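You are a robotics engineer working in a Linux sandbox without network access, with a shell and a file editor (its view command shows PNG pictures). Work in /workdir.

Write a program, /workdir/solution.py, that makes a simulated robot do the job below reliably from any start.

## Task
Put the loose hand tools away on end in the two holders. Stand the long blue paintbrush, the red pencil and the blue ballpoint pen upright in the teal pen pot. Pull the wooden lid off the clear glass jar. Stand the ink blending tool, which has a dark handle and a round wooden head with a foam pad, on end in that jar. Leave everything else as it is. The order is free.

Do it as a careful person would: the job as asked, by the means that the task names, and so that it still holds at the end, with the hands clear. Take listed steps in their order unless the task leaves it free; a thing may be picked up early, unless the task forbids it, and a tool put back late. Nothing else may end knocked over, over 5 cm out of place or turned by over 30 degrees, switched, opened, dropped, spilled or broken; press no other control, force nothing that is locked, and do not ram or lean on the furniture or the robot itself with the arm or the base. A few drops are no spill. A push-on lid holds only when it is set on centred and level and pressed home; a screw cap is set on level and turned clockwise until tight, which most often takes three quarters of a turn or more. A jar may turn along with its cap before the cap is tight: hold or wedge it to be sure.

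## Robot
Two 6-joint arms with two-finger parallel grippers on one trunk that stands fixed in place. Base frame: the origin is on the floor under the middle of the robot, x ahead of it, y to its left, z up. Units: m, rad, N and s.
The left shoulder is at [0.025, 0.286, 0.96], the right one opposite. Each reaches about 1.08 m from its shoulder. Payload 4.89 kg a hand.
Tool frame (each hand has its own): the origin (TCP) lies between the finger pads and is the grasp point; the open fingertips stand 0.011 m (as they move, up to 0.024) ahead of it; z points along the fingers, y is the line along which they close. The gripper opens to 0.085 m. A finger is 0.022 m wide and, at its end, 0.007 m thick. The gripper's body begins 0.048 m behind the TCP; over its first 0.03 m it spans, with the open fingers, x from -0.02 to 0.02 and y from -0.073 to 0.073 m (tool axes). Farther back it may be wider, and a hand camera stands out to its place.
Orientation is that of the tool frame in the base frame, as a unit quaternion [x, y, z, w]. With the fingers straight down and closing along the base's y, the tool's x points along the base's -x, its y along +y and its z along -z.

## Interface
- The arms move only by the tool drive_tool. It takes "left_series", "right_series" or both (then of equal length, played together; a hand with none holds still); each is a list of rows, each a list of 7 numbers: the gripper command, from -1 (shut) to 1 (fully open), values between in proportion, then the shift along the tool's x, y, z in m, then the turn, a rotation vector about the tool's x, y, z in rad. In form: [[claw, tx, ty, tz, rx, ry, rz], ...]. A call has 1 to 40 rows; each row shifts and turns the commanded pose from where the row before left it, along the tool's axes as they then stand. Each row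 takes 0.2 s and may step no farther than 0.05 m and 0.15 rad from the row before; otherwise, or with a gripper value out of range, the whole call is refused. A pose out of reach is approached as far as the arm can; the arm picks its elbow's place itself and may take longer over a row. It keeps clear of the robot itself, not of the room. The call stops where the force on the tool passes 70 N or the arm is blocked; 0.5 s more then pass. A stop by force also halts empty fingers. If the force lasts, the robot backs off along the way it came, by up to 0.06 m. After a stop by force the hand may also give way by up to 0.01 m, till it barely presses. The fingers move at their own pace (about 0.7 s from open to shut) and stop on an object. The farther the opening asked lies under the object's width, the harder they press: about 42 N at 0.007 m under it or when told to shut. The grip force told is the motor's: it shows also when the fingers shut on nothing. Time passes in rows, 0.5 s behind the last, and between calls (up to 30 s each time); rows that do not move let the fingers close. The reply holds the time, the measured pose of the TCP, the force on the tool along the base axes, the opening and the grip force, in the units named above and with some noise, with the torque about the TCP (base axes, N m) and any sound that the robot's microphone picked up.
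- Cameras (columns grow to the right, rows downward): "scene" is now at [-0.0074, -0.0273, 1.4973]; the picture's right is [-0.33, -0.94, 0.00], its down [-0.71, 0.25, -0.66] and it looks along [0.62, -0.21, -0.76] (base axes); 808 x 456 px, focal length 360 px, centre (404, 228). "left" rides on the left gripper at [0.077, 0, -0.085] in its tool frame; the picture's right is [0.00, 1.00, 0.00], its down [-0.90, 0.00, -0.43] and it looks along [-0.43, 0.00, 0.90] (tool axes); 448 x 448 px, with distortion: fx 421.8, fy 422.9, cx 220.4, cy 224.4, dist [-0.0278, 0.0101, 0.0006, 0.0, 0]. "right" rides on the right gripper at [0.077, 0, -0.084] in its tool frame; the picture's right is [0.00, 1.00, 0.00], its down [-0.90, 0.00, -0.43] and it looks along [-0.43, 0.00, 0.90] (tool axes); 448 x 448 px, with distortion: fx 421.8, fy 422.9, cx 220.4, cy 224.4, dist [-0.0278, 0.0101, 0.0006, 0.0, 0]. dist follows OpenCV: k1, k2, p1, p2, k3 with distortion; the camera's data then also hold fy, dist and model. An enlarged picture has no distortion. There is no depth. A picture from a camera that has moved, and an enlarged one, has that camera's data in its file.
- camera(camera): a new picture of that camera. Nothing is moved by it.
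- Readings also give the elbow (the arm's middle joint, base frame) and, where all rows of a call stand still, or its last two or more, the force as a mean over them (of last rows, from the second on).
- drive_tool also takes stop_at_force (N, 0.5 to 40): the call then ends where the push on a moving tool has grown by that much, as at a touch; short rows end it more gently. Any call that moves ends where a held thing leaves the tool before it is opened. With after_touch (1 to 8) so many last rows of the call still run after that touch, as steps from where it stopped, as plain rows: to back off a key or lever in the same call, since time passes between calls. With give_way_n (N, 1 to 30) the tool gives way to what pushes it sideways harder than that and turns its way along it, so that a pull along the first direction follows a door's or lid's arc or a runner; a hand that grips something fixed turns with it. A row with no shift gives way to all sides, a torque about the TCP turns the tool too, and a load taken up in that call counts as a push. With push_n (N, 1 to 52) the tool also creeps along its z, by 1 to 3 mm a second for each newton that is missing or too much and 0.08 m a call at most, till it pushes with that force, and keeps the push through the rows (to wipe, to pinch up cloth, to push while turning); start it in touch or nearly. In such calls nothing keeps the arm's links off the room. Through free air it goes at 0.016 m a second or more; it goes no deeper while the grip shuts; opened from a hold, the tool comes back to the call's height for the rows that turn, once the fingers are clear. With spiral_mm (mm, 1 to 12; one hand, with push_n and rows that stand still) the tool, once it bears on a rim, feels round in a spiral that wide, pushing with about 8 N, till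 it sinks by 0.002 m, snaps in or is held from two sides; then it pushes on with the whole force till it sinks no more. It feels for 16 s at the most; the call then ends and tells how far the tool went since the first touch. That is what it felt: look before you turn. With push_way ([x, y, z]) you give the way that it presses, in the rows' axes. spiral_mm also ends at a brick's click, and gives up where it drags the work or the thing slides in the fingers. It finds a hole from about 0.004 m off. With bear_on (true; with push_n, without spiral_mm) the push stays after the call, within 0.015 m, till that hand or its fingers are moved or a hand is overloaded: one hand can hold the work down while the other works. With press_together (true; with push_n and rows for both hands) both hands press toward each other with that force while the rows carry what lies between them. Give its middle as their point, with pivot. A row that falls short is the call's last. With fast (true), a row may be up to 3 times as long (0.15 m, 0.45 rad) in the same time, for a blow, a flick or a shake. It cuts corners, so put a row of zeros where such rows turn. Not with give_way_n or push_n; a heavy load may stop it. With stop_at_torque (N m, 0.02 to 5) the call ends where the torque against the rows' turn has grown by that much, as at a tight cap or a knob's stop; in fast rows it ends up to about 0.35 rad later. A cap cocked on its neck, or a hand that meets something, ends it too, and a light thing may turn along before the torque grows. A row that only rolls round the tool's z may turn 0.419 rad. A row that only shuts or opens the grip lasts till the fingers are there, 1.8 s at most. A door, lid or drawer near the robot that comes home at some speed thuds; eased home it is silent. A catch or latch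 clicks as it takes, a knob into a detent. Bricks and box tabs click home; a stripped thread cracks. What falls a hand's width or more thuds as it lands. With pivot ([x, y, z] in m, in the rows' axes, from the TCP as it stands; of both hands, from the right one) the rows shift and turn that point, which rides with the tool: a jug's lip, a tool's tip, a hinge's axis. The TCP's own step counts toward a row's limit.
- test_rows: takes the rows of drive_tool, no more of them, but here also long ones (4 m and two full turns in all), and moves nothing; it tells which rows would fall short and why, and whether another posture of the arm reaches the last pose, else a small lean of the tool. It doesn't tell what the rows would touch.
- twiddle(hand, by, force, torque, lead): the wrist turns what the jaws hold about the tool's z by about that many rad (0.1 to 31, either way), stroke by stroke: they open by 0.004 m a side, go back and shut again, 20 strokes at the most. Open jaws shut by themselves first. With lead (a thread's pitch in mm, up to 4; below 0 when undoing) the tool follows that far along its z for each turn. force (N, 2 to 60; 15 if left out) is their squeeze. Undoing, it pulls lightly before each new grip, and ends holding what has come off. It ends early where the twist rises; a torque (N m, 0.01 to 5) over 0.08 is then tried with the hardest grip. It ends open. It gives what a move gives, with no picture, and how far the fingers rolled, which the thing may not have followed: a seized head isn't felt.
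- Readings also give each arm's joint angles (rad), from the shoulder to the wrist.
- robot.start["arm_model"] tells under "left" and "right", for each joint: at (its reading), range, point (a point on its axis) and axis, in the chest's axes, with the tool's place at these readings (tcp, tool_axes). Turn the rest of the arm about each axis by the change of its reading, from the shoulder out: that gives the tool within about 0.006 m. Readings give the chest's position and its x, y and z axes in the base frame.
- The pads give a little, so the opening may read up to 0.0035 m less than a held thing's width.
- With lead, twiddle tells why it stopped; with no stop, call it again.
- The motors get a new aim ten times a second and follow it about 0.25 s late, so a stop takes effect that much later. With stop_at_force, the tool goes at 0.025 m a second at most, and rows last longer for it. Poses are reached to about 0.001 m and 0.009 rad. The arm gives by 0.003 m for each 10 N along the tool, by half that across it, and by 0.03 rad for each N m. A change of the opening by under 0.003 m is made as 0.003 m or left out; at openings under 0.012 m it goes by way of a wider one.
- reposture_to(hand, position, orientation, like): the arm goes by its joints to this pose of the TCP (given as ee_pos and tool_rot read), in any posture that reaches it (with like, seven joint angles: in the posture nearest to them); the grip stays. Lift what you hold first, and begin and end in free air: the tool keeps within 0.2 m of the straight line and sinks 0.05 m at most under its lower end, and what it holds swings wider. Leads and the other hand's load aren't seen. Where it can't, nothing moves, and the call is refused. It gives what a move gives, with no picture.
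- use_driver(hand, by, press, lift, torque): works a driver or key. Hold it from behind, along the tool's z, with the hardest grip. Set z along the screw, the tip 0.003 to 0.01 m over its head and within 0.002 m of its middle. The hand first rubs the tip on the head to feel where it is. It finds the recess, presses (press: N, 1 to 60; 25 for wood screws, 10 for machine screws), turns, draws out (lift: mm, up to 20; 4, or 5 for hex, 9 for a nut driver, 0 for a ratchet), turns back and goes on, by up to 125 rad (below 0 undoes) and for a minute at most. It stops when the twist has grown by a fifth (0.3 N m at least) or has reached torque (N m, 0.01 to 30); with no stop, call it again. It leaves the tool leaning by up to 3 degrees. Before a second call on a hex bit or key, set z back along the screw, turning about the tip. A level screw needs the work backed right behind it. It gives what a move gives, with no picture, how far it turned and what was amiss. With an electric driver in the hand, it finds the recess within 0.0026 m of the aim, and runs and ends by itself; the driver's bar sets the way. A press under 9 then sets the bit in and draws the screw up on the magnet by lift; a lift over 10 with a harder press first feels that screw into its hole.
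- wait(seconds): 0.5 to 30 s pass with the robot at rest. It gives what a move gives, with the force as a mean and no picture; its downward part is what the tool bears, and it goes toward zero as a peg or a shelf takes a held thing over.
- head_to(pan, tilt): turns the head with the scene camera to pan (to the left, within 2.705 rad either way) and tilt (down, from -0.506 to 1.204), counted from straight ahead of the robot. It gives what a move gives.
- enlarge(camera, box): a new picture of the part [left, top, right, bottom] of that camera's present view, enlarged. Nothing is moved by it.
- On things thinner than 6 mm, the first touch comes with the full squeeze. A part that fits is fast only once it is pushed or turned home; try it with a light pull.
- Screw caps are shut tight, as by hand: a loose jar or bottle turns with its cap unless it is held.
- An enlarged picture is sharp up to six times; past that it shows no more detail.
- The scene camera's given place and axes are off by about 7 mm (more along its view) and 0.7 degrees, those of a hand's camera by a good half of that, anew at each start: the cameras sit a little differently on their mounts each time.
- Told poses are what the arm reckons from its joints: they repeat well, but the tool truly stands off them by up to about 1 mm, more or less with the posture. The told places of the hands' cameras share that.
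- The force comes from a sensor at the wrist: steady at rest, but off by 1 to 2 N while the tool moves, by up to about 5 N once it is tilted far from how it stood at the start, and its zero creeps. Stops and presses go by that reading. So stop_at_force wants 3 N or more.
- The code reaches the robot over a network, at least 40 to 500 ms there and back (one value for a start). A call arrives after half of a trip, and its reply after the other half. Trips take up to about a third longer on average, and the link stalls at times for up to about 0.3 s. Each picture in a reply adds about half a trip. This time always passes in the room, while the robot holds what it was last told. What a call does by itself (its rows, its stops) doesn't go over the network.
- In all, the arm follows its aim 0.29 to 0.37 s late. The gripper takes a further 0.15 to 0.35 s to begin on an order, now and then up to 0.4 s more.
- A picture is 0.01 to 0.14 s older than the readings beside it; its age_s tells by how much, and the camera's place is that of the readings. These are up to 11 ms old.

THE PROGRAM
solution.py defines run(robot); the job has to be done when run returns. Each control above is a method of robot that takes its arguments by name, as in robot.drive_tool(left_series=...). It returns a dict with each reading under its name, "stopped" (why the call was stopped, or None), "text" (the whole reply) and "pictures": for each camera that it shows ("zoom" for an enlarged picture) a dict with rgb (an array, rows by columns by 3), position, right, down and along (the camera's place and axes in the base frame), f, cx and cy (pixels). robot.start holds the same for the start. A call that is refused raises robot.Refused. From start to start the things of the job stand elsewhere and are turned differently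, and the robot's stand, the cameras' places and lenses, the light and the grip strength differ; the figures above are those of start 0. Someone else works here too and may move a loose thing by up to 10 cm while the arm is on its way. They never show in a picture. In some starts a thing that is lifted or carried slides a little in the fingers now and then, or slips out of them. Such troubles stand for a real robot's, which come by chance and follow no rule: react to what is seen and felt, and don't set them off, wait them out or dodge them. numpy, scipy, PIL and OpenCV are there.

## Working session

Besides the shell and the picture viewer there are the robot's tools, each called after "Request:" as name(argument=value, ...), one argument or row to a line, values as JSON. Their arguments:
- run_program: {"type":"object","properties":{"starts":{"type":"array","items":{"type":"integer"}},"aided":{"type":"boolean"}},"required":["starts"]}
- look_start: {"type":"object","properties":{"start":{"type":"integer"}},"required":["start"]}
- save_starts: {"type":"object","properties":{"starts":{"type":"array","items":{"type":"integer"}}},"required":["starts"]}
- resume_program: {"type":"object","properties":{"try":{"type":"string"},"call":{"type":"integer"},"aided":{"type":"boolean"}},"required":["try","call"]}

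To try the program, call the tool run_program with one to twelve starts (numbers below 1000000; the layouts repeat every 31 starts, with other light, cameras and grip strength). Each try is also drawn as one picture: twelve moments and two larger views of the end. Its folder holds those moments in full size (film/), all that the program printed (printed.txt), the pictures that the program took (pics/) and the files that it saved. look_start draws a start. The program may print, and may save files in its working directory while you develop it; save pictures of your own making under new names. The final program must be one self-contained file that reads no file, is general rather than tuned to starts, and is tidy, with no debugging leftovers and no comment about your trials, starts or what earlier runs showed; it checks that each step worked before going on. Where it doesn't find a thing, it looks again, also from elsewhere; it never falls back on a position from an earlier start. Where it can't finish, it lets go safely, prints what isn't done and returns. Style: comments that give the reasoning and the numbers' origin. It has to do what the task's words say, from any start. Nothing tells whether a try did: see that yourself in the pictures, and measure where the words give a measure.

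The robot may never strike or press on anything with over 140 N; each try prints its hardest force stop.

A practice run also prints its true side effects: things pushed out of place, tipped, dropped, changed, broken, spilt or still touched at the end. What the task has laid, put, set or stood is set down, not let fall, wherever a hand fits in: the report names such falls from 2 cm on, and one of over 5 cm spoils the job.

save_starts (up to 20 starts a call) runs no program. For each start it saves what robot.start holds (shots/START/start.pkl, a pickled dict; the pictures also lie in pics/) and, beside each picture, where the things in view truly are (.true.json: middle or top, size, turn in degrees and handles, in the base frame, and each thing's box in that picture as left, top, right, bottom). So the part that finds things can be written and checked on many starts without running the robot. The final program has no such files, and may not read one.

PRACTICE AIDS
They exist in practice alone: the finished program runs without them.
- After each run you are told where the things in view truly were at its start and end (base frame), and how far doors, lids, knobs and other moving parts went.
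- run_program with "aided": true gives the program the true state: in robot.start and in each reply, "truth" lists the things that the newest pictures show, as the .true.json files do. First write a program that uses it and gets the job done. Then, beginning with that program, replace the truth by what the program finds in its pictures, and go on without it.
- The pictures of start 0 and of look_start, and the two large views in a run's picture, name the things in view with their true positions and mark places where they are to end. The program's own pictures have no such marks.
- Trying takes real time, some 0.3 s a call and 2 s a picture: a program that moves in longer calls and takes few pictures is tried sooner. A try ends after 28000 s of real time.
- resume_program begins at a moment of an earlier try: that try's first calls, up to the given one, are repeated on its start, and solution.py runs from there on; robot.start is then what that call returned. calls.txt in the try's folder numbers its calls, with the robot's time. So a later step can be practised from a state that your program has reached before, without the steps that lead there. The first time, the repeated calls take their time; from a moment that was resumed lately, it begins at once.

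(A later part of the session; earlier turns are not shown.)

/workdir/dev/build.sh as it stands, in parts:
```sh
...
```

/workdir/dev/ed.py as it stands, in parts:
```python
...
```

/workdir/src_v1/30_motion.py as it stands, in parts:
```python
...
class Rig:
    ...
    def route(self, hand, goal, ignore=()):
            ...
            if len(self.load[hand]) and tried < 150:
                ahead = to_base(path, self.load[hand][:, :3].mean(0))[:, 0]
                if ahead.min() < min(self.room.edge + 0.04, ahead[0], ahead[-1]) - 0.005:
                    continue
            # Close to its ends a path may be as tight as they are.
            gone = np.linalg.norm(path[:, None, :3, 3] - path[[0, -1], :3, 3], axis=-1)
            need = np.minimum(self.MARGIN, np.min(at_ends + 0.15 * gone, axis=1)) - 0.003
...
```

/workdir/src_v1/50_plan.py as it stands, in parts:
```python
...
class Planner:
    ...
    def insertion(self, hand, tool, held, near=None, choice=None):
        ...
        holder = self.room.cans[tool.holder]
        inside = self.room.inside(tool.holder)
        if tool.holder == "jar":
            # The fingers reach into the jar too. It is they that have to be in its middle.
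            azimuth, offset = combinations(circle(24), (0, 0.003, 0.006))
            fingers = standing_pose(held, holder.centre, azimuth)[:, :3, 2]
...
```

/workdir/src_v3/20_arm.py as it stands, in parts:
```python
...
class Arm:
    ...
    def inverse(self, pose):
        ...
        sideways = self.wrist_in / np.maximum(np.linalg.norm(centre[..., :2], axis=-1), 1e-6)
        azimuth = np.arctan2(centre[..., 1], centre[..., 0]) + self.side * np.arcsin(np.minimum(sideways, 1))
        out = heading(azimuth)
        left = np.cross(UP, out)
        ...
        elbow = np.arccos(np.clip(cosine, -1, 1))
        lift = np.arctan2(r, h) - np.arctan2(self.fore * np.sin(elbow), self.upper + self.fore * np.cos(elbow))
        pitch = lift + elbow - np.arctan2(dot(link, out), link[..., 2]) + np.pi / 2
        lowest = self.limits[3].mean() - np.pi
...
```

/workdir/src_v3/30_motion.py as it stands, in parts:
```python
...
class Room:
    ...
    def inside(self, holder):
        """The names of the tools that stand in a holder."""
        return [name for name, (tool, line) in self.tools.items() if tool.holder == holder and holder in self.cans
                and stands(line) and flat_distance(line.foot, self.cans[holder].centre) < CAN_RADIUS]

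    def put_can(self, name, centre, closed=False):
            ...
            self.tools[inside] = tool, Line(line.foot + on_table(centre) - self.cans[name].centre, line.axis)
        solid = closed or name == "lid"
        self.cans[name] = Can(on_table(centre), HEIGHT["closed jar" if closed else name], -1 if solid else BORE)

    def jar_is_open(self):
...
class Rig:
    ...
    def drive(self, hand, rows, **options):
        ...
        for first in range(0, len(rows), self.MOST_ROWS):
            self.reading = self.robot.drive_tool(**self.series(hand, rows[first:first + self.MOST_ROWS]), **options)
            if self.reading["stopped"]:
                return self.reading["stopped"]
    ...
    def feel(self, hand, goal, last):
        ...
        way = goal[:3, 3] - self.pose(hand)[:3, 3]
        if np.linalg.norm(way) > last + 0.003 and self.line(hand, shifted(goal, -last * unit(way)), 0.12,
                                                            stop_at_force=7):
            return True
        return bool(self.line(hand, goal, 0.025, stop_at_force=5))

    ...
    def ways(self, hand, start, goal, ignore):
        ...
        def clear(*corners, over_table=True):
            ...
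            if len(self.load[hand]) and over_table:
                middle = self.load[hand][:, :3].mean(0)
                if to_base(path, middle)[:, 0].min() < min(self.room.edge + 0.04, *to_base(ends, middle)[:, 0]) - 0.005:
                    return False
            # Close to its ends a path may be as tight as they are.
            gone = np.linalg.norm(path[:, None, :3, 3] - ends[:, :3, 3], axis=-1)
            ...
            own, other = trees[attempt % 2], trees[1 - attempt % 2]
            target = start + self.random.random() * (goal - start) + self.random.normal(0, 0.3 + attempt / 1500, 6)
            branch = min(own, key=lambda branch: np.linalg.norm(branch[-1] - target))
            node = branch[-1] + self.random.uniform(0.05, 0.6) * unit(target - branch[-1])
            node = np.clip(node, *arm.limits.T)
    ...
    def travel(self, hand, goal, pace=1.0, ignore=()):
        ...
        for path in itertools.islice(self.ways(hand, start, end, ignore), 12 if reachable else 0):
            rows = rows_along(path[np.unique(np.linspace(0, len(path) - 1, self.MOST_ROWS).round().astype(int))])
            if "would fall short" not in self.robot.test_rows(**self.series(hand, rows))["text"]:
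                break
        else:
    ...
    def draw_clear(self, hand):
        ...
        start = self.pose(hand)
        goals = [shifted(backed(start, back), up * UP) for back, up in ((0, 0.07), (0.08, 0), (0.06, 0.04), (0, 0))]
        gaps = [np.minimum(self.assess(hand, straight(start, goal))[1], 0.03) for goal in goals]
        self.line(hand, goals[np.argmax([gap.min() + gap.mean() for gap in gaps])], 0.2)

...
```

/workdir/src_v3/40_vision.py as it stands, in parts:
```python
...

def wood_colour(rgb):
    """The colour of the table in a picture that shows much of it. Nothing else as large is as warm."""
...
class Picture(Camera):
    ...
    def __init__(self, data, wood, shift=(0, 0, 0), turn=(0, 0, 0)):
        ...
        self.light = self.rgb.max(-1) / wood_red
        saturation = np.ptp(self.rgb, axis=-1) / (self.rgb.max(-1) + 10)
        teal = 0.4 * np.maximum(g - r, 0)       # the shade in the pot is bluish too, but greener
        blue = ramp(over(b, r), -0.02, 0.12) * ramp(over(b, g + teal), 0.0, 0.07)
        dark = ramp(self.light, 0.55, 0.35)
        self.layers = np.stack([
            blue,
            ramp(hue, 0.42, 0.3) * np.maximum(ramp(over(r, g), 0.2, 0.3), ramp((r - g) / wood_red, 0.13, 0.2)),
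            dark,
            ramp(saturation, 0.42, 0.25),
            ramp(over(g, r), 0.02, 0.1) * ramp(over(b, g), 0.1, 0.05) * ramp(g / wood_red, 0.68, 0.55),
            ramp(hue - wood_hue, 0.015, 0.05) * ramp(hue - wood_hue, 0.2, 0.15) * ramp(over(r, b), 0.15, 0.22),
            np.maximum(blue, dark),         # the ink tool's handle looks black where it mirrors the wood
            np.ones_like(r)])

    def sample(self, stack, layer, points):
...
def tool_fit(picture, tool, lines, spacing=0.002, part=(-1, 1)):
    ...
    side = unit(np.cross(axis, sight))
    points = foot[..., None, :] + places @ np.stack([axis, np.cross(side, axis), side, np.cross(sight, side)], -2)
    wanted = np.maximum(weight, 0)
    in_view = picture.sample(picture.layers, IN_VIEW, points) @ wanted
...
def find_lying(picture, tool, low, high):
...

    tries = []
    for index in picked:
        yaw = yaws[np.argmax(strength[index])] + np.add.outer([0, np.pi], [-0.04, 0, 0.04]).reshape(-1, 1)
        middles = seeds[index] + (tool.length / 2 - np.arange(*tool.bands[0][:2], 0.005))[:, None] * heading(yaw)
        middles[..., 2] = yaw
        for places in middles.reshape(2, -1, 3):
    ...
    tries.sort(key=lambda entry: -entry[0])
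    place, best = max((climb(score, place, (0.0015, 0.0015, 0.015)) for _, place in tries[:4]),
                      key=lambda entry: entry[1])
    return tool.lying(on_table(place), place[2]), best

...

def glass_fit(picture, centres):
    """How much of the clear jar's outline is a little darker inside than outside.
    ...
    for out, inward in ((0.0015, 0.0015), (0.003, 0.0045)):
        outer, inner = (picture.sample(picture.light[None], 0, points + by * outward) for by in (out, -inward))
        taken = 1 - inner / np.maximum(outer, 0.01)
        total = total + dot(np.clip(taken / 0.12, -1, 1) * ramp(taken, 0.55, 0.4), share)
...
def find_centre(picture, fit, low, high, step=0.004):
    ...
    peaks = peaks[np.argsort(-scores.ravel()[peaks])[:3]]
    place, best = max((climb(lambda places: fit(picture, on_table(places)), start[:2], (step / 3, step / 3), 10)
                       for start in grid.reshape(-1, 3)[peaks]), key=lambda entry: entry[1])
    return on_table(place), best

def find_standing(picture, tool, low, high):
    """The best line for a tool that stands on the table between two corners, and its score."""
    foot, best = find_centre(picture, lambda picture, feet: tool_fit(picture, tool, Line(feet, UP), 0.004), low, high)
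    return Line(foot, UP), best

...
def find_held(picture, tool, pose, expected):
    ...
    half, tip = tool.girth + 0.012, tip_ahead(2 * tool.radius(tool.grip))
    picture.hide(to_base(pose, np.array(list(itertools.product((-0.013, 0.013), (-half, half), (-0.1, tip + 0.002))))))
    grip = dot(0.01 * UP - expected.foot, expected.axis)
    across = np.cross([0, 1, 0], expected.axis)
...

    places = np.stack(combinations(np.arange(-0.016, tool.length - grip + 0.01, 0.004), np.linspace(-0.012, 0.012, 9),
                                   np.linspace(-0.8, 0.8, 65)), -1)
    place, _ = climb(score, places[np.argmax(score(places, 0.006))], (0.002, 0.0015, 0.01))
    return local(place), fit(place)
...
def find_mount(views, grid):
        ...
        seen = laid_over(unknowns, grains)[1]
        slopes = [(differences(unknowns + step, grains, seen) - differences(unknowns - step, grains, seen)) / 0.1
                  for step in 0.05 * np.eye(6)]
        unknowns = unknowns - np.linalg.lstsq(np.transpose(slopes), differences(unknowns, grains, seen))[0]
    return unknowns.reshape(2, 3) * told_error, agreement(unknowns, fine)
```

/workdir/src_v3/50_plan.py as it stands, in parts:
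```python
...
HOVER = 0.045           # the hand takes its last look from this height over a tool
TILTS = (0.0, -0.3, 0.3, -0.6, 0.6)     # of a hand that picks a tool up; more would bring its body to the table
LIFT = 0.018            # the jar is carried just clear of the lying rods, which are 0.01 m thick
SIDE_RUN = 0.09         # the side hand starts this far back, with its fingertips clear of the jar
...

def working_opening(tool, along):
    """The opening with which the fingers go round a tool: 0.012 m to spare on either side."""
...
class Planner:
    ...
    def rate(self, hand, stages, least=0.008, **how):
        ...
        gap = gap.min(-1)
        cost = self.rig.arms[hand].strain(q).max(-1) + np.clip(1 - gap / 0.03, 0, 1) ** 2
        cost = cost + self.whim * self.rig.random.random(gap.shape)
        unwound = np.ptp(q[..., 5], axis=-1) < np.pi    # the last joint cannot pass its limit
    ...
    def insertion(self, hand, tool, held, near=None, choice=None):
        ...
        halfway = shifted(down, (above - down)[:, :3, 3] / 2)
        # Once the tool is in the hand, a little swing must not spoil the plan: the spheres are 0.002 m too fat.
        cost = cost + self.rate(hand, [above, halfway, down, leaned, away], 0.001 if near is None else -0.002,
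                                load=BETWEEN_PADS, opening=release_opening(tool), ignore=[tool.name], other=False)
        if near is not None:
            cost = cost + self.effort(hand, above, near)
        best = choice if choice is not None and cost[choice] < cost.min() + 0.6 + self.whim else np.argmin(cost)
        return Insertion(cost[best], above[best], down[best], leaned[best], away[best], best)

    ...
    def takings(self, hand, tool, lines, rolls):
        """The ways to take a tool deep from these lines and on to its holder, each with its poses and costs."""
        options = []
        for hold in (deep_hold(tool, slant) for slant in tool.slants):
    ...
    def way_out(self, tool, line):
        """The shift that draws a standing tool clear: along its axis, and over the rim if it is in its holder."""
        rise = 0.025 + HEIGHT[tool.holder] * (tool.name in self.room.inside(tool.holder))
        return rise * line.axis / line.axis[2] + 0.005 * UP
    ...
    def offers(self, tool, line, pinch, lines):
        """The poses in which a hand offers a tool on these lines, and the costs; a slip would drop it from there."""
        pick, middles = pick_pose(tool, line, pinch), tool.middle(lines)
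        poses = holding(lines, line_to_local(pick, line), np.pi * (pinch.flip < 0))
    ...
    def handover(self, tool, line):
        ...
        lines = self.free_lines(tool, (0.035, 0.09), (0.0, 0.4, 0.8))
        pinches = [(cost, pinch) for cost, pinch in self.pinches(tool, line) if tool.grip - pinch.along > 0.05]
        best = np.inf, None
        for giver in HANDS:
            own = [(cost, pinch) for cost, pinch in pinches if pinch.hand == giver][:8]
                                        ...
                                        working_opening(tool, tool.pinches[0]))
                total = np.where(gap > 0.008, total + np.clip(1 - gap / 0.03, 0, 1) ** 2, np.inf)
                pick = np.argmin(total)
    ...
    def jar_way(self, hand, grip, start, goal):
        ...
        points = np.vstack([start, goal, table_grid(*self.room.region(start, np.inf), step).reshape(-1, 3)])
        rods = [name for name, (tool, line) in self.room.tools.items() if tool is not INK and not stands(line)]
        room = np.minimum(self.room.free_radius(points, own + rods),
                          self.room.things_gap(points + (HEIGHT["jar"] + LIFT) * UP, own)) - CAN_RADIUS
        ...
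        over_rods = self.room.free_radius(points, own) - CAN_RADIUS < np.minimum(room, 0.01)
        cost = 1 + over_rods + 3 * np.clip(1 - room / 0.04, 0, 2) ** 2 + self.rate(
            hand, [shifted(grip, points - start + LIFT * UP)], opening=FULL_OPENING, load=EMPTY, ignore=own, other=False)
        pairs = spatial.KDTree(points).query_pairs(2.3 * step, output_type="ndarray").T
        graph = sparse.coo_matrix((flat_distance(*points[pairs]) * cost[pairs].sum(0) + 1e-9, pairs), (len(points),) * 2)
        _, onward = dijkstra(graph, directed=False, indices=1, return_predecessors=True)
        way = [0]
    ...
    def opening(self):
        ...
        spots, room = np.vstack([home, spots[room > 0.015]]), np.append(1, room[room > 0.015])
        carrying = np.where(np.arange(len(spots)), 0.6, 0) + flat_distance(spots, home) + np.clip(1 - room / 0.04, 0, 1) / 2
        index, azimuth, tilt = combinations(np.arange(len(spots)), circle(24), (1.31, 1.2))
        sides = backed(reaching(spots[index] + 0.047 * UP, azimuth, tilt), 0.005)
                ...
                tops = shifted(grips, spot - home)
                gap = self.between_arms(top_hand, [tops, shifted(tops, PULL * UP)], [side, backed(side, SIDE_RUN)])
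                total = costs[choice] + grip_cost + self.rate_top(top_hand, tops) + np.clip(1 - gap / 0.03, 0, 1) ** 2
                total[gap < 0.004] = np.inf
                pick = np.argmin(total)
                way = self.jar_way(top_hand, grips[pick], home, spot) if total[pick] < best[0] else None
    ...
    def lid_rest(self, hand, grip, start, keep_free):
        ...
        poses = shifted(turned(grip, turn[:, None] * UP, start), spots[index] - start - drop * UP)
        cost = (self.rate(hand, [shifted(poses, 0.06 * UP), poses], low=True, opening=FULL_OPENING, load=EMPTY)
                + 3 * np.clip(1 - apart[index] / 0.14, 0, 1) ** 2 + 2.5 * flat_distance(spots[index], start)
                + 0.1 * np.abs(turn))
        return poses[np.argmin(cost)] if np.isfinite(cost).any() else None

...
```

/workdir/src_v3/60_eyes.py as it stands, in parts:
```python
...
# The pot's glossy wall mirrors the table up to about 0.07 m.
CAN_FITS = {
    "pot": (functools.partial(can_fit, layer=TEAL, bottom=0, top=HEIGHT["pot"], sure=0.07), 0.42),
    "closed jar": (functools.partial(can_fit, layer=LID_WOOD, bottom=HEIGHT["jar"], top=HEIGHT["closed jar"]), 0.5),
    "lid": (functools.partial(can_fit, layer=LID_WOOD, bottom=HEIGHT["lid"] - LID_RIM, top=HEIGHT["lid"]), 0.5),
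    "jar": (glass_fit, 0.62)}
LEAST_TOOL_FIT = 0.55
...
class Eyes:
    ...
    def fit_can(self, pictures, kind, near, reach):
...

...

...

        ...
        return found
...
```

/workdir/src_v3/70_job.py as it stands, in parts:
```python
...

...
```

```bash
cd /workdir
cat > /tmp/e.py <<'E'
exec(open('/workdir/dev/ed.py').read())
f='20_arm.py'
sub(f,'''        azimuth = np.arctan2(centre[..., 1], centre[..., 0]) + self.side * np.arcsin(np.minimum(sideways, 1))
''','''        azimuth = azimuth_of(centre) + self.side * np.arcsin(np.minimum(sideways, 1))
''')
sub(f,'''        lift = np.arctan2(r, h) - np.arctan2(self.fore * np.sin(elbow), self.upper + self.fore * np.cos(elbow))
''','''        bend = np.arctan2(self.fore * np.sin(elbow), self.upper + self.fore * np.cos(elbow))
        lift = np.arctan2(r, h) - bend
''')
f='30_motion.py'
sub(f,'''        return [name for name, (tool, line) in self.tools.items() if tool.holder == holder and holder in self.cans
                and stands(line) and flat_distance(line.foot, self.cans[holder].centre) < CAN_RADIUS]
''','''        if holder not in self.cans:
            return []
        return [name for name, (tool, line) in self.tools.items() if tool.holder == holder
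                and stands(line) and flat_distance(line.foot, self.cans[holder].centre) < CAN_RADIUS]
''')
sub(f,'''        solid = closed or name == "lid"
        self.cans[name] = Can(on_table(centre), HEIGHT["closed jar" if closed else name], -1 if solid else BORE)
''','''        bore = -1 if closed or name == "lid" else BORE
        self.cans[name] = Can(on_table(centre), HEIGHT["closed jar" if closed else name], bore)
''')
sub(f,'''            self.reading = self.robot.drive_tool(**self.series(hand, rows[first:first + self.MOST_ROWS]), **options)
''','''            series = self.series(hand, rows[first:first + self.MOST_ROWS])
            self.reading = self.robot.drive_tool(**series, **options)
''')
sub(f,'''        if np.linalg.norm(way) > last + 0.003 and self.line(hand, shifted(goal, -last * unit(way)), 0.12,
                                                            stop_at_force=7):
            return True
''','''        near = shifted(goal, -last * unit(way))
        if np.linalg.norm(way) > last + 0.003 and self.line(hand, near, 0.12, stop_at_force=7):
            return True
''')
sub(f,'''                middle = self.load[hand][:, :3].mean(0)
                if to_base(path, middle)[:, 0].min() < min(self.room.edge + 0.04, *to_base(ends, middle)[:, 0]) - 0.005:
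                    return False
''','''                ahead = to_base(path, self.load[hand][:, :3].mean(0))[:, 0]
                at_least = min(self.room.edge + 0.04, *to_base(ends, self.load[hand][:, :3].mean(0))[:, 0])
                if ahead.min() < at_least - 0.005:
                    return False
''')
sub(f,'''            target = start + self.random.random() * (goal - start) + self.random.normal(0, 0.3 + attempt / 1500, 6)
''','''            target = start + self.random.random() * (goal - start)
            target += self.random.normal(0, 0.3 + attempt / 1500, 6)
''')
sub(f,'''            rows = rows_along(path[np.unique(np.linspace(0, len(path) - 1, self.MOST_ROWS).round().astype(int))])
            if "would fall short" not in self.robot.test_rows(**self.series(hand, rows))["text"]:
''','''            marks = np.unique(np.linspace(0, len(path) - 1, self.MOST_ROWS).round().astype(int))
            verdict = self.robot.test_rows(**self.series(hand, rows_along(path[marks])))
            if "would fall short" not in verdict["text"]:
''')
sub(f,'''        goals = [shifted(backed(start, back), up * UP) for back, up in ((0, 0.07), (0.08, 0), (0.06, 0.04), (0, 0))]
''','''        goals = [shifted(backed(start, back), up * UP)
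                 for back, up in ((0, 0.07), (0.08, 0), (0.06, 0.04), (0, 0))]
''')
f='40_vision.py'
sub(f,'''        dark = ramp(self.light, 0.55, 0.35)
        self.layers = np.stack([
            blue,
            ramp(hue, 0.42, 0.3) * np.maximum(ramp(over(r, g), 0.2, 0.3), ramp((r - g) / wood_red, 0.13, 0.2)),
            dark,
            ramp(saturation, 0.42, 0.25),
            ramp(over(g, r), 0.02, 0.1) * ramp(over(b, g), 0.1, 0.05) * ramp(g / wood_red, 0.68, 0.55),
            ramp(hue - wood_hue, 0.015, 0.05) * ramp(hue - wood_hue, 0.2, 0.15) * ramp(over(r, b), 0.15, 0.22),
            np.maximum(blue, dark),         # the ink tool's handle looks black where it mirrors the wood
            np.ones_like(r)])
''','''        reddish = np.maximum(ramp(over(r, g), 0.2, 0.3), ramp((r - g) / wood_red, 0.13, 0.2))
        red = ramp(hue, 0.42, 0.3) * reddish
        dark = ramp(self.light, 0.55, 0.35)
        grey = ramp(saturation, 0.42, 0.25)
        teal = ramp(over(g, r), 0.02, 0.1) * ramp(over(b, g), 0.1, 0.05) * ramp(g / wood_red, 0.68, 0.55)
        yellower = hue - wood_hue
        lid_wood = ramp(yellower, 0.015, 0.05) * ramp(yellower, 0.2, 0.15) * ramp(over(r, b), 0.15, 0.22)
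        navy = np.maximum(blue, dark)           # the ink tool's handle looks black where it mirrors the wood
        self.layers = np.stack([blue, red, dark, grey, teal, lid_wood, navy, np.ones_like(r)])
''')
sub(f,'''        saturation = np.ptp(self.rgb, axis=-1) / (self.rgb.max(-1) + 10)
        teal = 0.4 * np.maximum(g - r, 0)       # the shade in the pot is bluish too, but greener
        blue = ramp(over(b, r), -0.02, 0.12) * ramp(over(b, g + teal), 0.0, 0.07)
''','''        saturation = np.ptp(self.rgb, axis=-1) / (self.rgb.max(-1) + 10)

        # Each ramp runs between the values of a thing's own pixels and those of its surroundings.
        greener = 0.4 * np.maximum(g - r, 0)    # the shade in the pot is bluish too, but greener
        blue = ramp(over(b, r), -0.02, 0.12) * ramp(over(b, g + greener), 0.0, 0.07)
''')
sub(f,'''    points = foot[..., None, :] + places @ np.stack([axis, np.cross(side, axis), side, np.cross(sight, side)], -2)
''','''    directions = np.stack([axis, np.cross(side, axis), side, np.cross(sight, side)], -2)
    points = foot[..., None, :] + places @ directions
''')
sub(f,'''    tries = []
    for index in picked:
''','''    tries, to_middle = [], tool.length / 2 - np.arange(*tool.bands[0][:2], 0.005)
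    for index in picked:
''')
sub(f,'''        middles = seeds[index] + (tool.length / 2 - np.arange(*tool.bands[0][:2], 0.005))[:, None] * heading(yaw)
''','''        middles = seeds[index] + to_middle[:, None] * heading(yaw)
''')
sub(f,'''        outer, inner = (picture.sample(picture.light[None], 0, points + by * outward) for by in (out, -inward))
''','''        outer = picture.sample(picture.light[None], 0, points + out * outward)
        inner = picture.sample(picture.light[None], 0, points - inward * outward)
''')
sub(f,'''    place, best = max((climb(lambda places: fit(picture, on_table(places)), start[:2], (step / 3, step / 3), 10)
                       for start in grid.reshape(-1, 3)[peaks]), key=lambda entry: entry[1])
''','''    place, best = best_of(climb(lambda places: fit(picture, on_table(places)), start[:2], [step / 3] * 2, 10)
                          for start in grid.reshape(-1, 3)[peaks])
''')
sub(f,'''    place, best = max((climb(score, place, (0.0015, 0.0015, 0.015)) for _, place in tries[:4]),
                      key=lambda entry: entry[1])
''','''    place, best = best_of(climb(score, place, (0.0015, 0.0015, 0.015)) for _, place in tries[:4])
''')
sub(f,'''def wood_colour(rgb):''','''def best_of(fits):
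    """Of pairs of a place and its score, the one that scores highest."""
    return max(fits, key=lambda fit: fit[1])


def wood_colour(rgb):''')
sub(f,'''    foot, best = find_centre(picture, lambda picture, feet: tool_fit(picture, tool, Line(feet, UP), 0.004), low, high)
''','''    def fit(picture, feet):
        return tool_fit(picture, tool, Line(feet, UP), 0.004)

    foot, best = find_centre(picture, fit, low, high)
''')
sub(f,'''    picture.hide(to_base(pose, np.array(list(itertools.product((-0.013, 0.013), (-half, half), (-0.1, tip + 0.002))))))
''','''    fingers = np.stack(combinations((-0.013, 0.013), (-half, half), (-0.1, tip + 0.002)), -1)
    picture.hide(to_base(pose, fingers))
''')
sub(f,'''    places = np.stack(combinations(np.arange(-0.016, tool.length - grip + 0.01, 0.004), np.linspace(-0.012, 0.012, 9),
                                   np.linspace(-0.8, 0.8, 65)), -1)
''','''    slides = np.arange(-0.016, tool.length - grip + 0.01, 0.004)
    places = np.stack(combinations(slides, np.linspace(-0.012, 0.012, 9), np.linspace(-0.8, 0.8, 65)), -1)
''')
sub(f,'''        slopes = [(differences(unknowns + step, grains, seen) - differences(unknowns - step, grains, seen)) / 0.1
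                  for step in 0.05 * np.eye(6)]
        unknowns = unknowns - np.linalg.lstsq(np.transpose(slopes), differences(unknowns, grains, seen))[0]
''','''        misfit = functools.partial(differences, grains=grains, seen=seen)
        slopes = [(misfit(unknowns + step) - misfit(unknowns - step)) / 0.1 for step in 0.05 * np.eye(6)]
        unknowns = unknowns - np.linalg.lstsq(np.transpose(slopes), misfit(unknowns), rcond=None)[0]
''')
f='50_plan.py'
sub(f,'''TILTS = (0.0, -0.3, 0.3, -0.6, 0.6)     # of a hand that picks a tool up; more would bring its body to the table
''','''TILTS = (0.0, -0.3, 0.3, -0.6, 0.6)     # of a hand that picks; more would bring its body to the table
''')
sub(f,'''        # Once the tool is in the hand, a little swing must not spoil the plan: the spheres are 0.002 m too fat.
        cost = cost + self.rate(hand, [above, halfway, down, leaned, away], 0.001 if near is None else -0.002,
                                load=BETWEEN_PADS, opening=release_opening(tool), ignore=[tool.name], other=False)
''','''        # The spheres are 0.002 m too fat. That is spent only on a tool that has swung in the hand.
        least = 0.001 if near is None else -0.002
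        cost = cost + self.rate(hand, [above, halfway, down, leaned, away], least, load=BETWEEN_PADS,
                                opening=release_opening(tool), ignore=[tool.name], other=False)
''')
sub(f,'''        best = choice if choice is not None and cost[choice] < cost.min() + 0.6 + self.whim else np.argmin(cost)
''','''        still_good = choice is not None and cost[choice] < cost.min() + 0.6 + self.whim
        best = choice if still_good else np.argmin(cost)
''')
sub(f,'''        """The ways to take a tool deep from these lines and on to its holder, each with its poses and costs."""
''','''        """The ways to take a tool deep from these lines and on to its holder, with poses and costs."""
''')
sub(f,'''        """The shift that draws a standing tool clear: along its axis, and over the rim if it is in its holder."""
''','''        """The shift that draws a standing tool clear along its axis, and out of its holder."""
''')
sub(f,'''        """The poses in which a hand offers a tool on these lines, and the costs; a slip would drop it from there."""
''','''        """The poses in which a hand offers a tool on these lines, and their costs. Near and low is safest."""
''')
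sub(f,'''        pinches = [(cost, pinch) for cost, pinch in self.pinches(tool, line) if tool.grip - pinch.along > 0.05]
''','''        pinches = [(cost, pinch) for cost, pinch in self.pinches(tool, line)
                   if tool.grip - pinch.along > 0.05]       # leaves room for the other hand
''')
sub(f,'''        rods = [name for name, (tool, line) in self.room.tools.items() if tool is not INK and not stands(line)]
''','''        rods = [name for name, (_, line) in self.room.tools.items() if name != INK.name and not stands(line)]
''')
sub(f,'''        cost = 1 + over_rods + 3 * np.clip(1 - room / 0.04, 0, 2) ** 2 + self.rate(
            hand, [shifted(grip, points - start + LIFT * UP)], opening=FULL_OPENING, load=EMPTY, ignore=own, other=False)
        pairs = spatial.KDTree(points).query_pairs(2.3 * step, output_type="ndarray").T
        graph = sparse.coo_matrix((flat_distance(*points[pairs]) * cost[pairs].sum(0) + 1e-9, pairs), (len(points),) * 2)
''','''        poses = shifted(grip, points - start + LIFT * UP)
        cost = (1 + over_rods + 3 * np.clip(1 - room / 0.04, 0, 2) ** 2
                + self.rate(hand, [poses], opening=FULL_OPENING, load=EMPTY, ignore=own, other=False))
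        pairs = spatial.KDTree(points).query_pairs(2.3 * step, output_type="ndarray").T
        weights = flat_distance(*points[pairs]) * cost[pairs].sum(0) + 1e-9
        graph = sparse.coo_matrix((weights, pairs), (len(points), len(points)))
''')
sub(f,'''        carrying = np.where(np.arange(len(spots)), 0.6, 0) + flat_distance(spots, home) + np.clip(1 - room / 0.04, 0, 1) / 2
''','''        carrying = 0.6 + flat_distance(spots, home) + np.clip(1 - room / 0.04, 0, 1) / 2
        carrying[0] = 0
''')
sub(f,'''                gap = self.between_arms(top_hand, [tops, shifted(tops, PULL * UP)], [side, backed(side, SIDE_RUN)])
                total = costs[choice] + grip_cost + self.rate_top(top_hand, tops) + np.clip(1 - gap / 0.03, 0, 1) ** 2
''','''                gap = self.between_arms(top_hand, [tops, shifted(tops, PULL * UP)],
                                        [side, backed(side, SIDE_RUN)])
                total = costs[choice] + grip_cost + self.rate_top(top_hand, tops) + tightness(gap)
''')
sub(f,'''        cost = self.rig.arms[hand].strain(q).max(-1) + np.clip(1 - gap / 0.03, 0, 1) ** 2
''','''        cost = self.rig.arms[hand].strain(q).max(-1) + tightness(gap)
''')
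sub(f,'''total + np.clip(1 - gap / 0.03, 0, 1) ** 2, np.inf)''','''total + tightness(gap), np.inf)''')
sub(f,'''def working_opening(tool, along):''','''def tightness(gap):
    """A cost that grows from 0 at a gap of 0.03 m to 1 at a touch."""
    return np.clip(1 - gap / 0.03, 0, 1) ** 2


def working_opening(tool, along):''')
sub(f,'''        cost = (self.rate(hand, [shifted(poses, 0.06 * UP), poses], low=True, opening=FULL_OPENING, load=EMPTY)
                + 3 * np.clip(1 - apart[index] / 0.14, 0, 1) ** 2 + 2.5 * flat_distance(spots[index], start)
                + 0.1 * np.abs(turn))
''','''        cost = self.rate(hand, [shifted(poses, 0.06 * UP), poses], low=True, opening=FULL_OPENING, load=EMPTY)
        cost += 3 * np.clip(1 - apart[index] / 0.14, 0, 1) ** 2
        cost += 2.5 * flat_distance(spots[index], start) + 0.1 * np.abs(turn)
''')
f='60_eyes.py'
sub(f,'''CAN_FITS = {
    "pot": (functools.partial(can_fit, layer=TEAL, bottom=0, top=HEIGHT["pot"], sure=0.07), 0.42),
    "closed jar": (functools.partial(can_fit, layer=LID_WOOD, bottom=HEIGHT["jar"], top=HEIGHT["closed jar"]), 0.5),
    "lid": (functools.partial(can_fit, layer=LID_WOOD, bottom=HEIGHT["lid"] - LID_RIM, top=HEIGHT["lid"]), 0.5),
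''','''CAN_FITS = {
    "pot": (functools.partial(can_fit, layer=TEAL, bottom=0, top=HEIGHT["pot"], sure=0.07), 0.42),
    "closed jar": (functools.partial(lid_fit, top=HEIGHT["closed jar"]), 0.5),
    "lid": (functools.partial(lid_fit, top=HEIGHT["lid"]), 0.5),
''')
sub('40_vision.py','''def glass_fit(picture, centres):''','''def lid_fit(picture, centres, top):
    """How well the lid's rim is seen, with its top at this height over the table."""
    return can_fit(picture, centres, LID_WOOD, top - LID_RIM, top)


def glass_fit(picture, centres):''')
sub(f,'''            return fit(picture, centres) * np.prod([flat_distance(centres, other) > 0.06 for other in taken], 0)

        centre, best = max((find_centre(picture, score, *self.room.region(near, reach)) for picture in pictures),
                           key=lambda entry: entry[1])
''','''            free = np.all([flat_distance(centres, other) > 0.06 for other in taken], 0)
            return fit(picture, centres) * free

        region = self.room.region(near, reach)
        centre, best = best_of(find_centre(picture, score, *region) for picture in pictures)
''')
sub(f,'''            self.lid_pulled = self.fit_can(pictures, "closed jar", self.room.cans["jar"].centre, 0.015) is None
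''','''            lid_on_jar = self.fit_can(pictures, "closed jar", self.room.cans["jar"].centre, 0.015)
            self.lid_pulled = lid_on_jar is None
''')
sub(f,'''            return max((find(picture, tool, *region) for picture in pictures for find in finders),
                       key=lambda entry: entry[1])
''','''            return best_of(find(picture, tool, *region) for picture in pictures for find in finders)
''')
sub(f,'''            for other, (other_line, _) in fits.items():
                if other_line is not None and flat_distance(other.middle(other_line), tool.middle(line)) < 0.15:
''','''            for other, (rival, _) in fits.items():
                if rival is not None and flat_distance(other.middle(rival), tool.middle(line)) < 0.15:
''')
sub(f,'''        options = [(*self.planner.viewpoint(hand, points, distances, slants, ignore, extra), hand) for hand in hands]
''','''        options = [(*self.planner.viewpoint(hand, points, distances, slants, ignore, extra), hand)
                   for hand in hands]
''')
sub(f,'''        known = self.middle(name)
        sweep = list(table_grid((self.room.edge + 0.12, -0.62), (self.room.edge + 0.5, 0.5), 0.26).reshape(-1, 3))
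''','''        known, edge = self.middle(name), self.room.edge
        sweep = list(table_grid((edge + 0.12, -0.62), (edge + 0.5, 0.5), 0.26).reshape(-1, 3))
''')
sub(f,'''                hand = self.aim(hands, points, (distance, distance + 0.08), slants, [name] + self.room.inside(name))
''','''                own = [name] + self.room.inside(name)
                hand = self.aim(hands, points, (distance, distance + 0.08), slants, own)
''')
sub(f,'''        # It swings between the pads, which shows only from the side that they close along.
        for picture in self.sides([OTHER[hand]], points, (0.42, 0.5), [tool.holder] + self.room.inside(tool.holder),
''','''        inside = self.room.inside(tool.holder)
        # It swings between the pads, which shows only from the side that they close along.
        for picture in self.sides([OTHER[hand]], points, (0.42, 0.5), [tool.holder] + inside,
''')
sub(f,'''            for name in self.room.inside(tool.holder):
                picture.erase(*self.room.tools[name])
''','''            for name in inside:
                picture.erase(*self.room.tools[name])
''')
f='70_job.py'
sub(f,'''        early = self.rig.pose(hand)[2, 3] - pose[2, 3]
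        if not touched or early > window:
            raise Trouble(f"the {hand} hand met {'something too soon' if touched else 'nothing'} on its way down")
''','''        if not touched:
            raise Trouble(f"the {hand} hand met nothing on its way down")
        if self.rig.pose(hand)[2, 3] - pose[2, 3] > window:
            raise Trouble(f"the {hand} hand met something too soon on its way down")
''')
sub(f,'''        """Get a tool into a deep grip. Returns the hand, or None if it could only be laid in a freer place."""
''','''        """Get a tool into a deep grip. Returns the hand, or None if it was only laid in a freer place."""
''')
sub(f,'''            if not (slid and self.room.inside(tool.holder) == [BRUSH.name] and self.planner.taking(tool, line)):
''','''            alone = self.room.inside(tool.holder) == [BRUSH.name]
            if not (slid and alone and self.planner.taking(tool, line)):
''')
sub(f,'''                name, action, _ = min(steps, key=lambda step: (step[0] == self.LAST_LOOK, failures[step[0]] // 3))
''','''                steps.sort(key=lambda step: (step[0] == self.LAST_LOOK, failures[step[0]] // 3))
                name, action, _ = steps[0]
''')
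E
python /tmp/e.py;  awk 'length>110{print FILENAME":"FNR": "length": "$0}' src/*.py; python -m pyflakes --version; python -c "import numpy, scipy; print(numpy.__version__, scipy.__version__)"
```

```text
2.3.5 1.16.1
python3.13: No module named pyflakes
```

```bash
cd /workdir; cat > /tmp/e.py <<'E'
exec(open('/workdir/dev/ed.py').read())
f='70_job.py'
between(f,'    def work(self):','def run(robot):','''    def free_hands(self):
        """Leave both hands empty and clear. The empty one goes first, so that the other has room."""
        for hand in sorted(HANDS, key=lambda hand: hand in self.held):
            try:
                self.let_go(hand)
            except (Trouble, self.rig.robot.Refused) as trouble:
                print(f"Could not free the {hand} hand: {trouble}")

    def work(self):
        tries, failures = Counter(), Counter()
        while failures[self.SURVEY] < self.MOST_TRIES:
            name = self.SURVEY
            try:
                self.rig.park_both()
                self.eyes.survey()
                steps = [step for step in self.open_steps() if step[2] and tries[step[0]] < self.MOST_TRIES]
                if not steps:
                    break
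                # A step that keeps failing waits for the others, which may clear its way.
                steps.sort(key=lambda step: (step[0] == self.LAST_LOOK, failures[step[0]] // 3))
                name, action, _ = steps[0]
                tries[name] += 1
                self.planner.whim, self.checked = 0.3 * failures[name], False
                action()
            except Exception as trouble:        # whatever went wrong, no hand may be left holding on
                print(f"Could not {name}: {trouble}")
                failures[name] += 1
                self.free_hands()
        left = [name for name, _, _ in self.open_steps()]
        print("Not done: " + "; ".join(left) if left else "The job is done.")


''')
E
python /tmp/e.py; dev/build.sh; python - <<'E'
import ast,re,collections
s=open('/workdir/solution.py').read(); t=ast.parse(s)
names=collections.Counter(re.findall(r'[A-Za-z_]\w*',s))
for n in ast.walk(t):
    if isinstance(n,(ast.FunctionDef,ast.ClassDef)) and names[n.name]<2: print('unused def',n.name)
    if isinstance(n,ast.FunctionDef):
        used={x.id for x in ast.walk(n) if isinstance(x,ast.Name) and isinstance(x.ctx,ast.Load)}
        for x in ast.walk(n):
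            if isinstance(x,ast.Name) and isinstance(x.ctx,ast.Store) and x.id not in used and x.id!='_': print('unused local',n.name,x.id)
        for a in n.args.args:
            if a.arg not in used and a.arg!='self': print('unused arg',n.name,a.arg)
for n in t.body:
    if isinstance(n,ast.Assign):
        for x in ast.walk(n.targets[0]):
            if isinstance(x,ast.Name) and names[x.id]<2: print('unused global',x.id)
    if isinstance(n,(ast.Import,ast.ImportFrom)):
        for a in n.names:
            if names[a.asname or a.name]<2: print('unused import',a.name)
for a in set(re.findall(r'self\.(\w+)',s)):
    if len(re.findall(r'\b'+a+r'\b',s))<2: print('attr',a)
E
grep -n -i -E 'trial|start [0-9]|run [0-9]|debug|TODO|earlier run' solution.py; cd dev; export OMP_NUM_THREADS=1 OPENBLAS_NUM_THREADS=1; python sim.py r 31 55
```

```text
2183 solution.py
 31 jar    t453 cpu20 lid4 ink P5 ink 10 painP2 pain15 penP5 pen16 pencP2 penc23  
 32 jar    t449 cpu17 lid9 ink P5 ink 10 painP2 pain17 penP3 pen16 pencP3 penc15  
 33 pen    t452 cpu22 lid6 ink P6 ink 8 painP2 pain17 penP7 pen15 pencP3 penc15  
 34 paintb t503 cpu24 lid5 ink P5 ink 12 painP2 pain16 penP3 pen15 pencP3 penc21  
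 35 pencil t487 cpu18 lid7 ink P5 ink 11 painP6 pain14 penP6 pen15 pencP4 penc14  
 36 pencil t485 cpu21 lid4 ink P7 ink 9 painP3 pain14 penP3 pen16 pencP3 penc16 ['laid ink blending tool'] 
 37 ink bl t448 cpu18 lid4 ink P6 ink 10 painP2 pain14 penP6 pen15 pencP2 penc17  
 38 jar    t443 cpu21 lid5 ink P5 ink 8 painP6 pain14 penP3 pen16 pencP5 penc14  
 39 pencil t450 cpu24 lid4 ink P5 ink 10 painP6 pain17 penP3 pen16 pencP3 penc17  
 40 pen    t496 cpu19 lid6 ink P5 ink 9 painP2 pain16 penP3 pen15 pencP3 penc14  
 41 pot    t458 cpu17 lid4 ink P5 ink 11 painP2 pain14 penP4 pen16 pencP4 penc20  
 42 ink bl t502 cpu29 lid5 ink P3 ink 12 painP3 pain13 penP3 pen20 pencP3 penc19  
 43 pen    t451 cpu17 lid6 ink P5 ink 9 painP3 pain16 penP3 pen14 pencP3 penc18  
 44 ink bl t543 cpu21 lid5 painP6 pain17 penP3 pen14 pencP9 penc26 ink P6 ink 10  stand the ink blending tool in the jar: no hand can take the ink blending tool || stand the ink blending tool in the jar: no hand can take the ink blending tool || stand the ink blending tool in the jar: no hand can take the ink blending tool
 45 ink bl t450 cpu13 lid4 ink P5 ink 8 painP3 pain13 penP3 pen15 pencP8 penc15  
 46 ink bl t496 cpu25 lid8 ink P5 ink 11 painP2 pain17 penP3 pen15 pencP3 penc25  
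 47 ink bl t511 cpu22 lid10 ink P4 ink 12 painP2 pain20 penP3 pen18 pencP3 penc17  
 48 pen    t504 cpu20 lid9 ink P5 ink 13 painP6 pain14 penP4 pen14 pencP2 penc18  
 49 jar    t571 cpu22 lid5 ink P5 ink 13 painP7 pain27 penP6 pen16 pencP3 penc14  
 50 jar    t451 cpu16 lid4 ink P5 ink 10 painP4 pain12 penP6 pen23 pencP3 penc17  
 51 jar    t490 cpu19 lid6 ink P5 ink 12 painP2 pain17 penP3 pen15 pencP3 penc14  
 52 ink bl t440 cpu16 lid4 ink P6 ink 11 painP3 pain12 penP4 pen15 pencP3 penc14  
 53 pot    t439 cpu18 lid5 ink P5 ink 9 painP5 pain11 penP3 pen15 pencP4 penc15  
 54 pencil t464 cpu19 lid4 ink P5 ink 11 painP6 pain17 penP5 pen16 pencP2 penc16  
```

```bash
cd /workdir; dev/build.sh dev
```

```text
2273 solution.py
```

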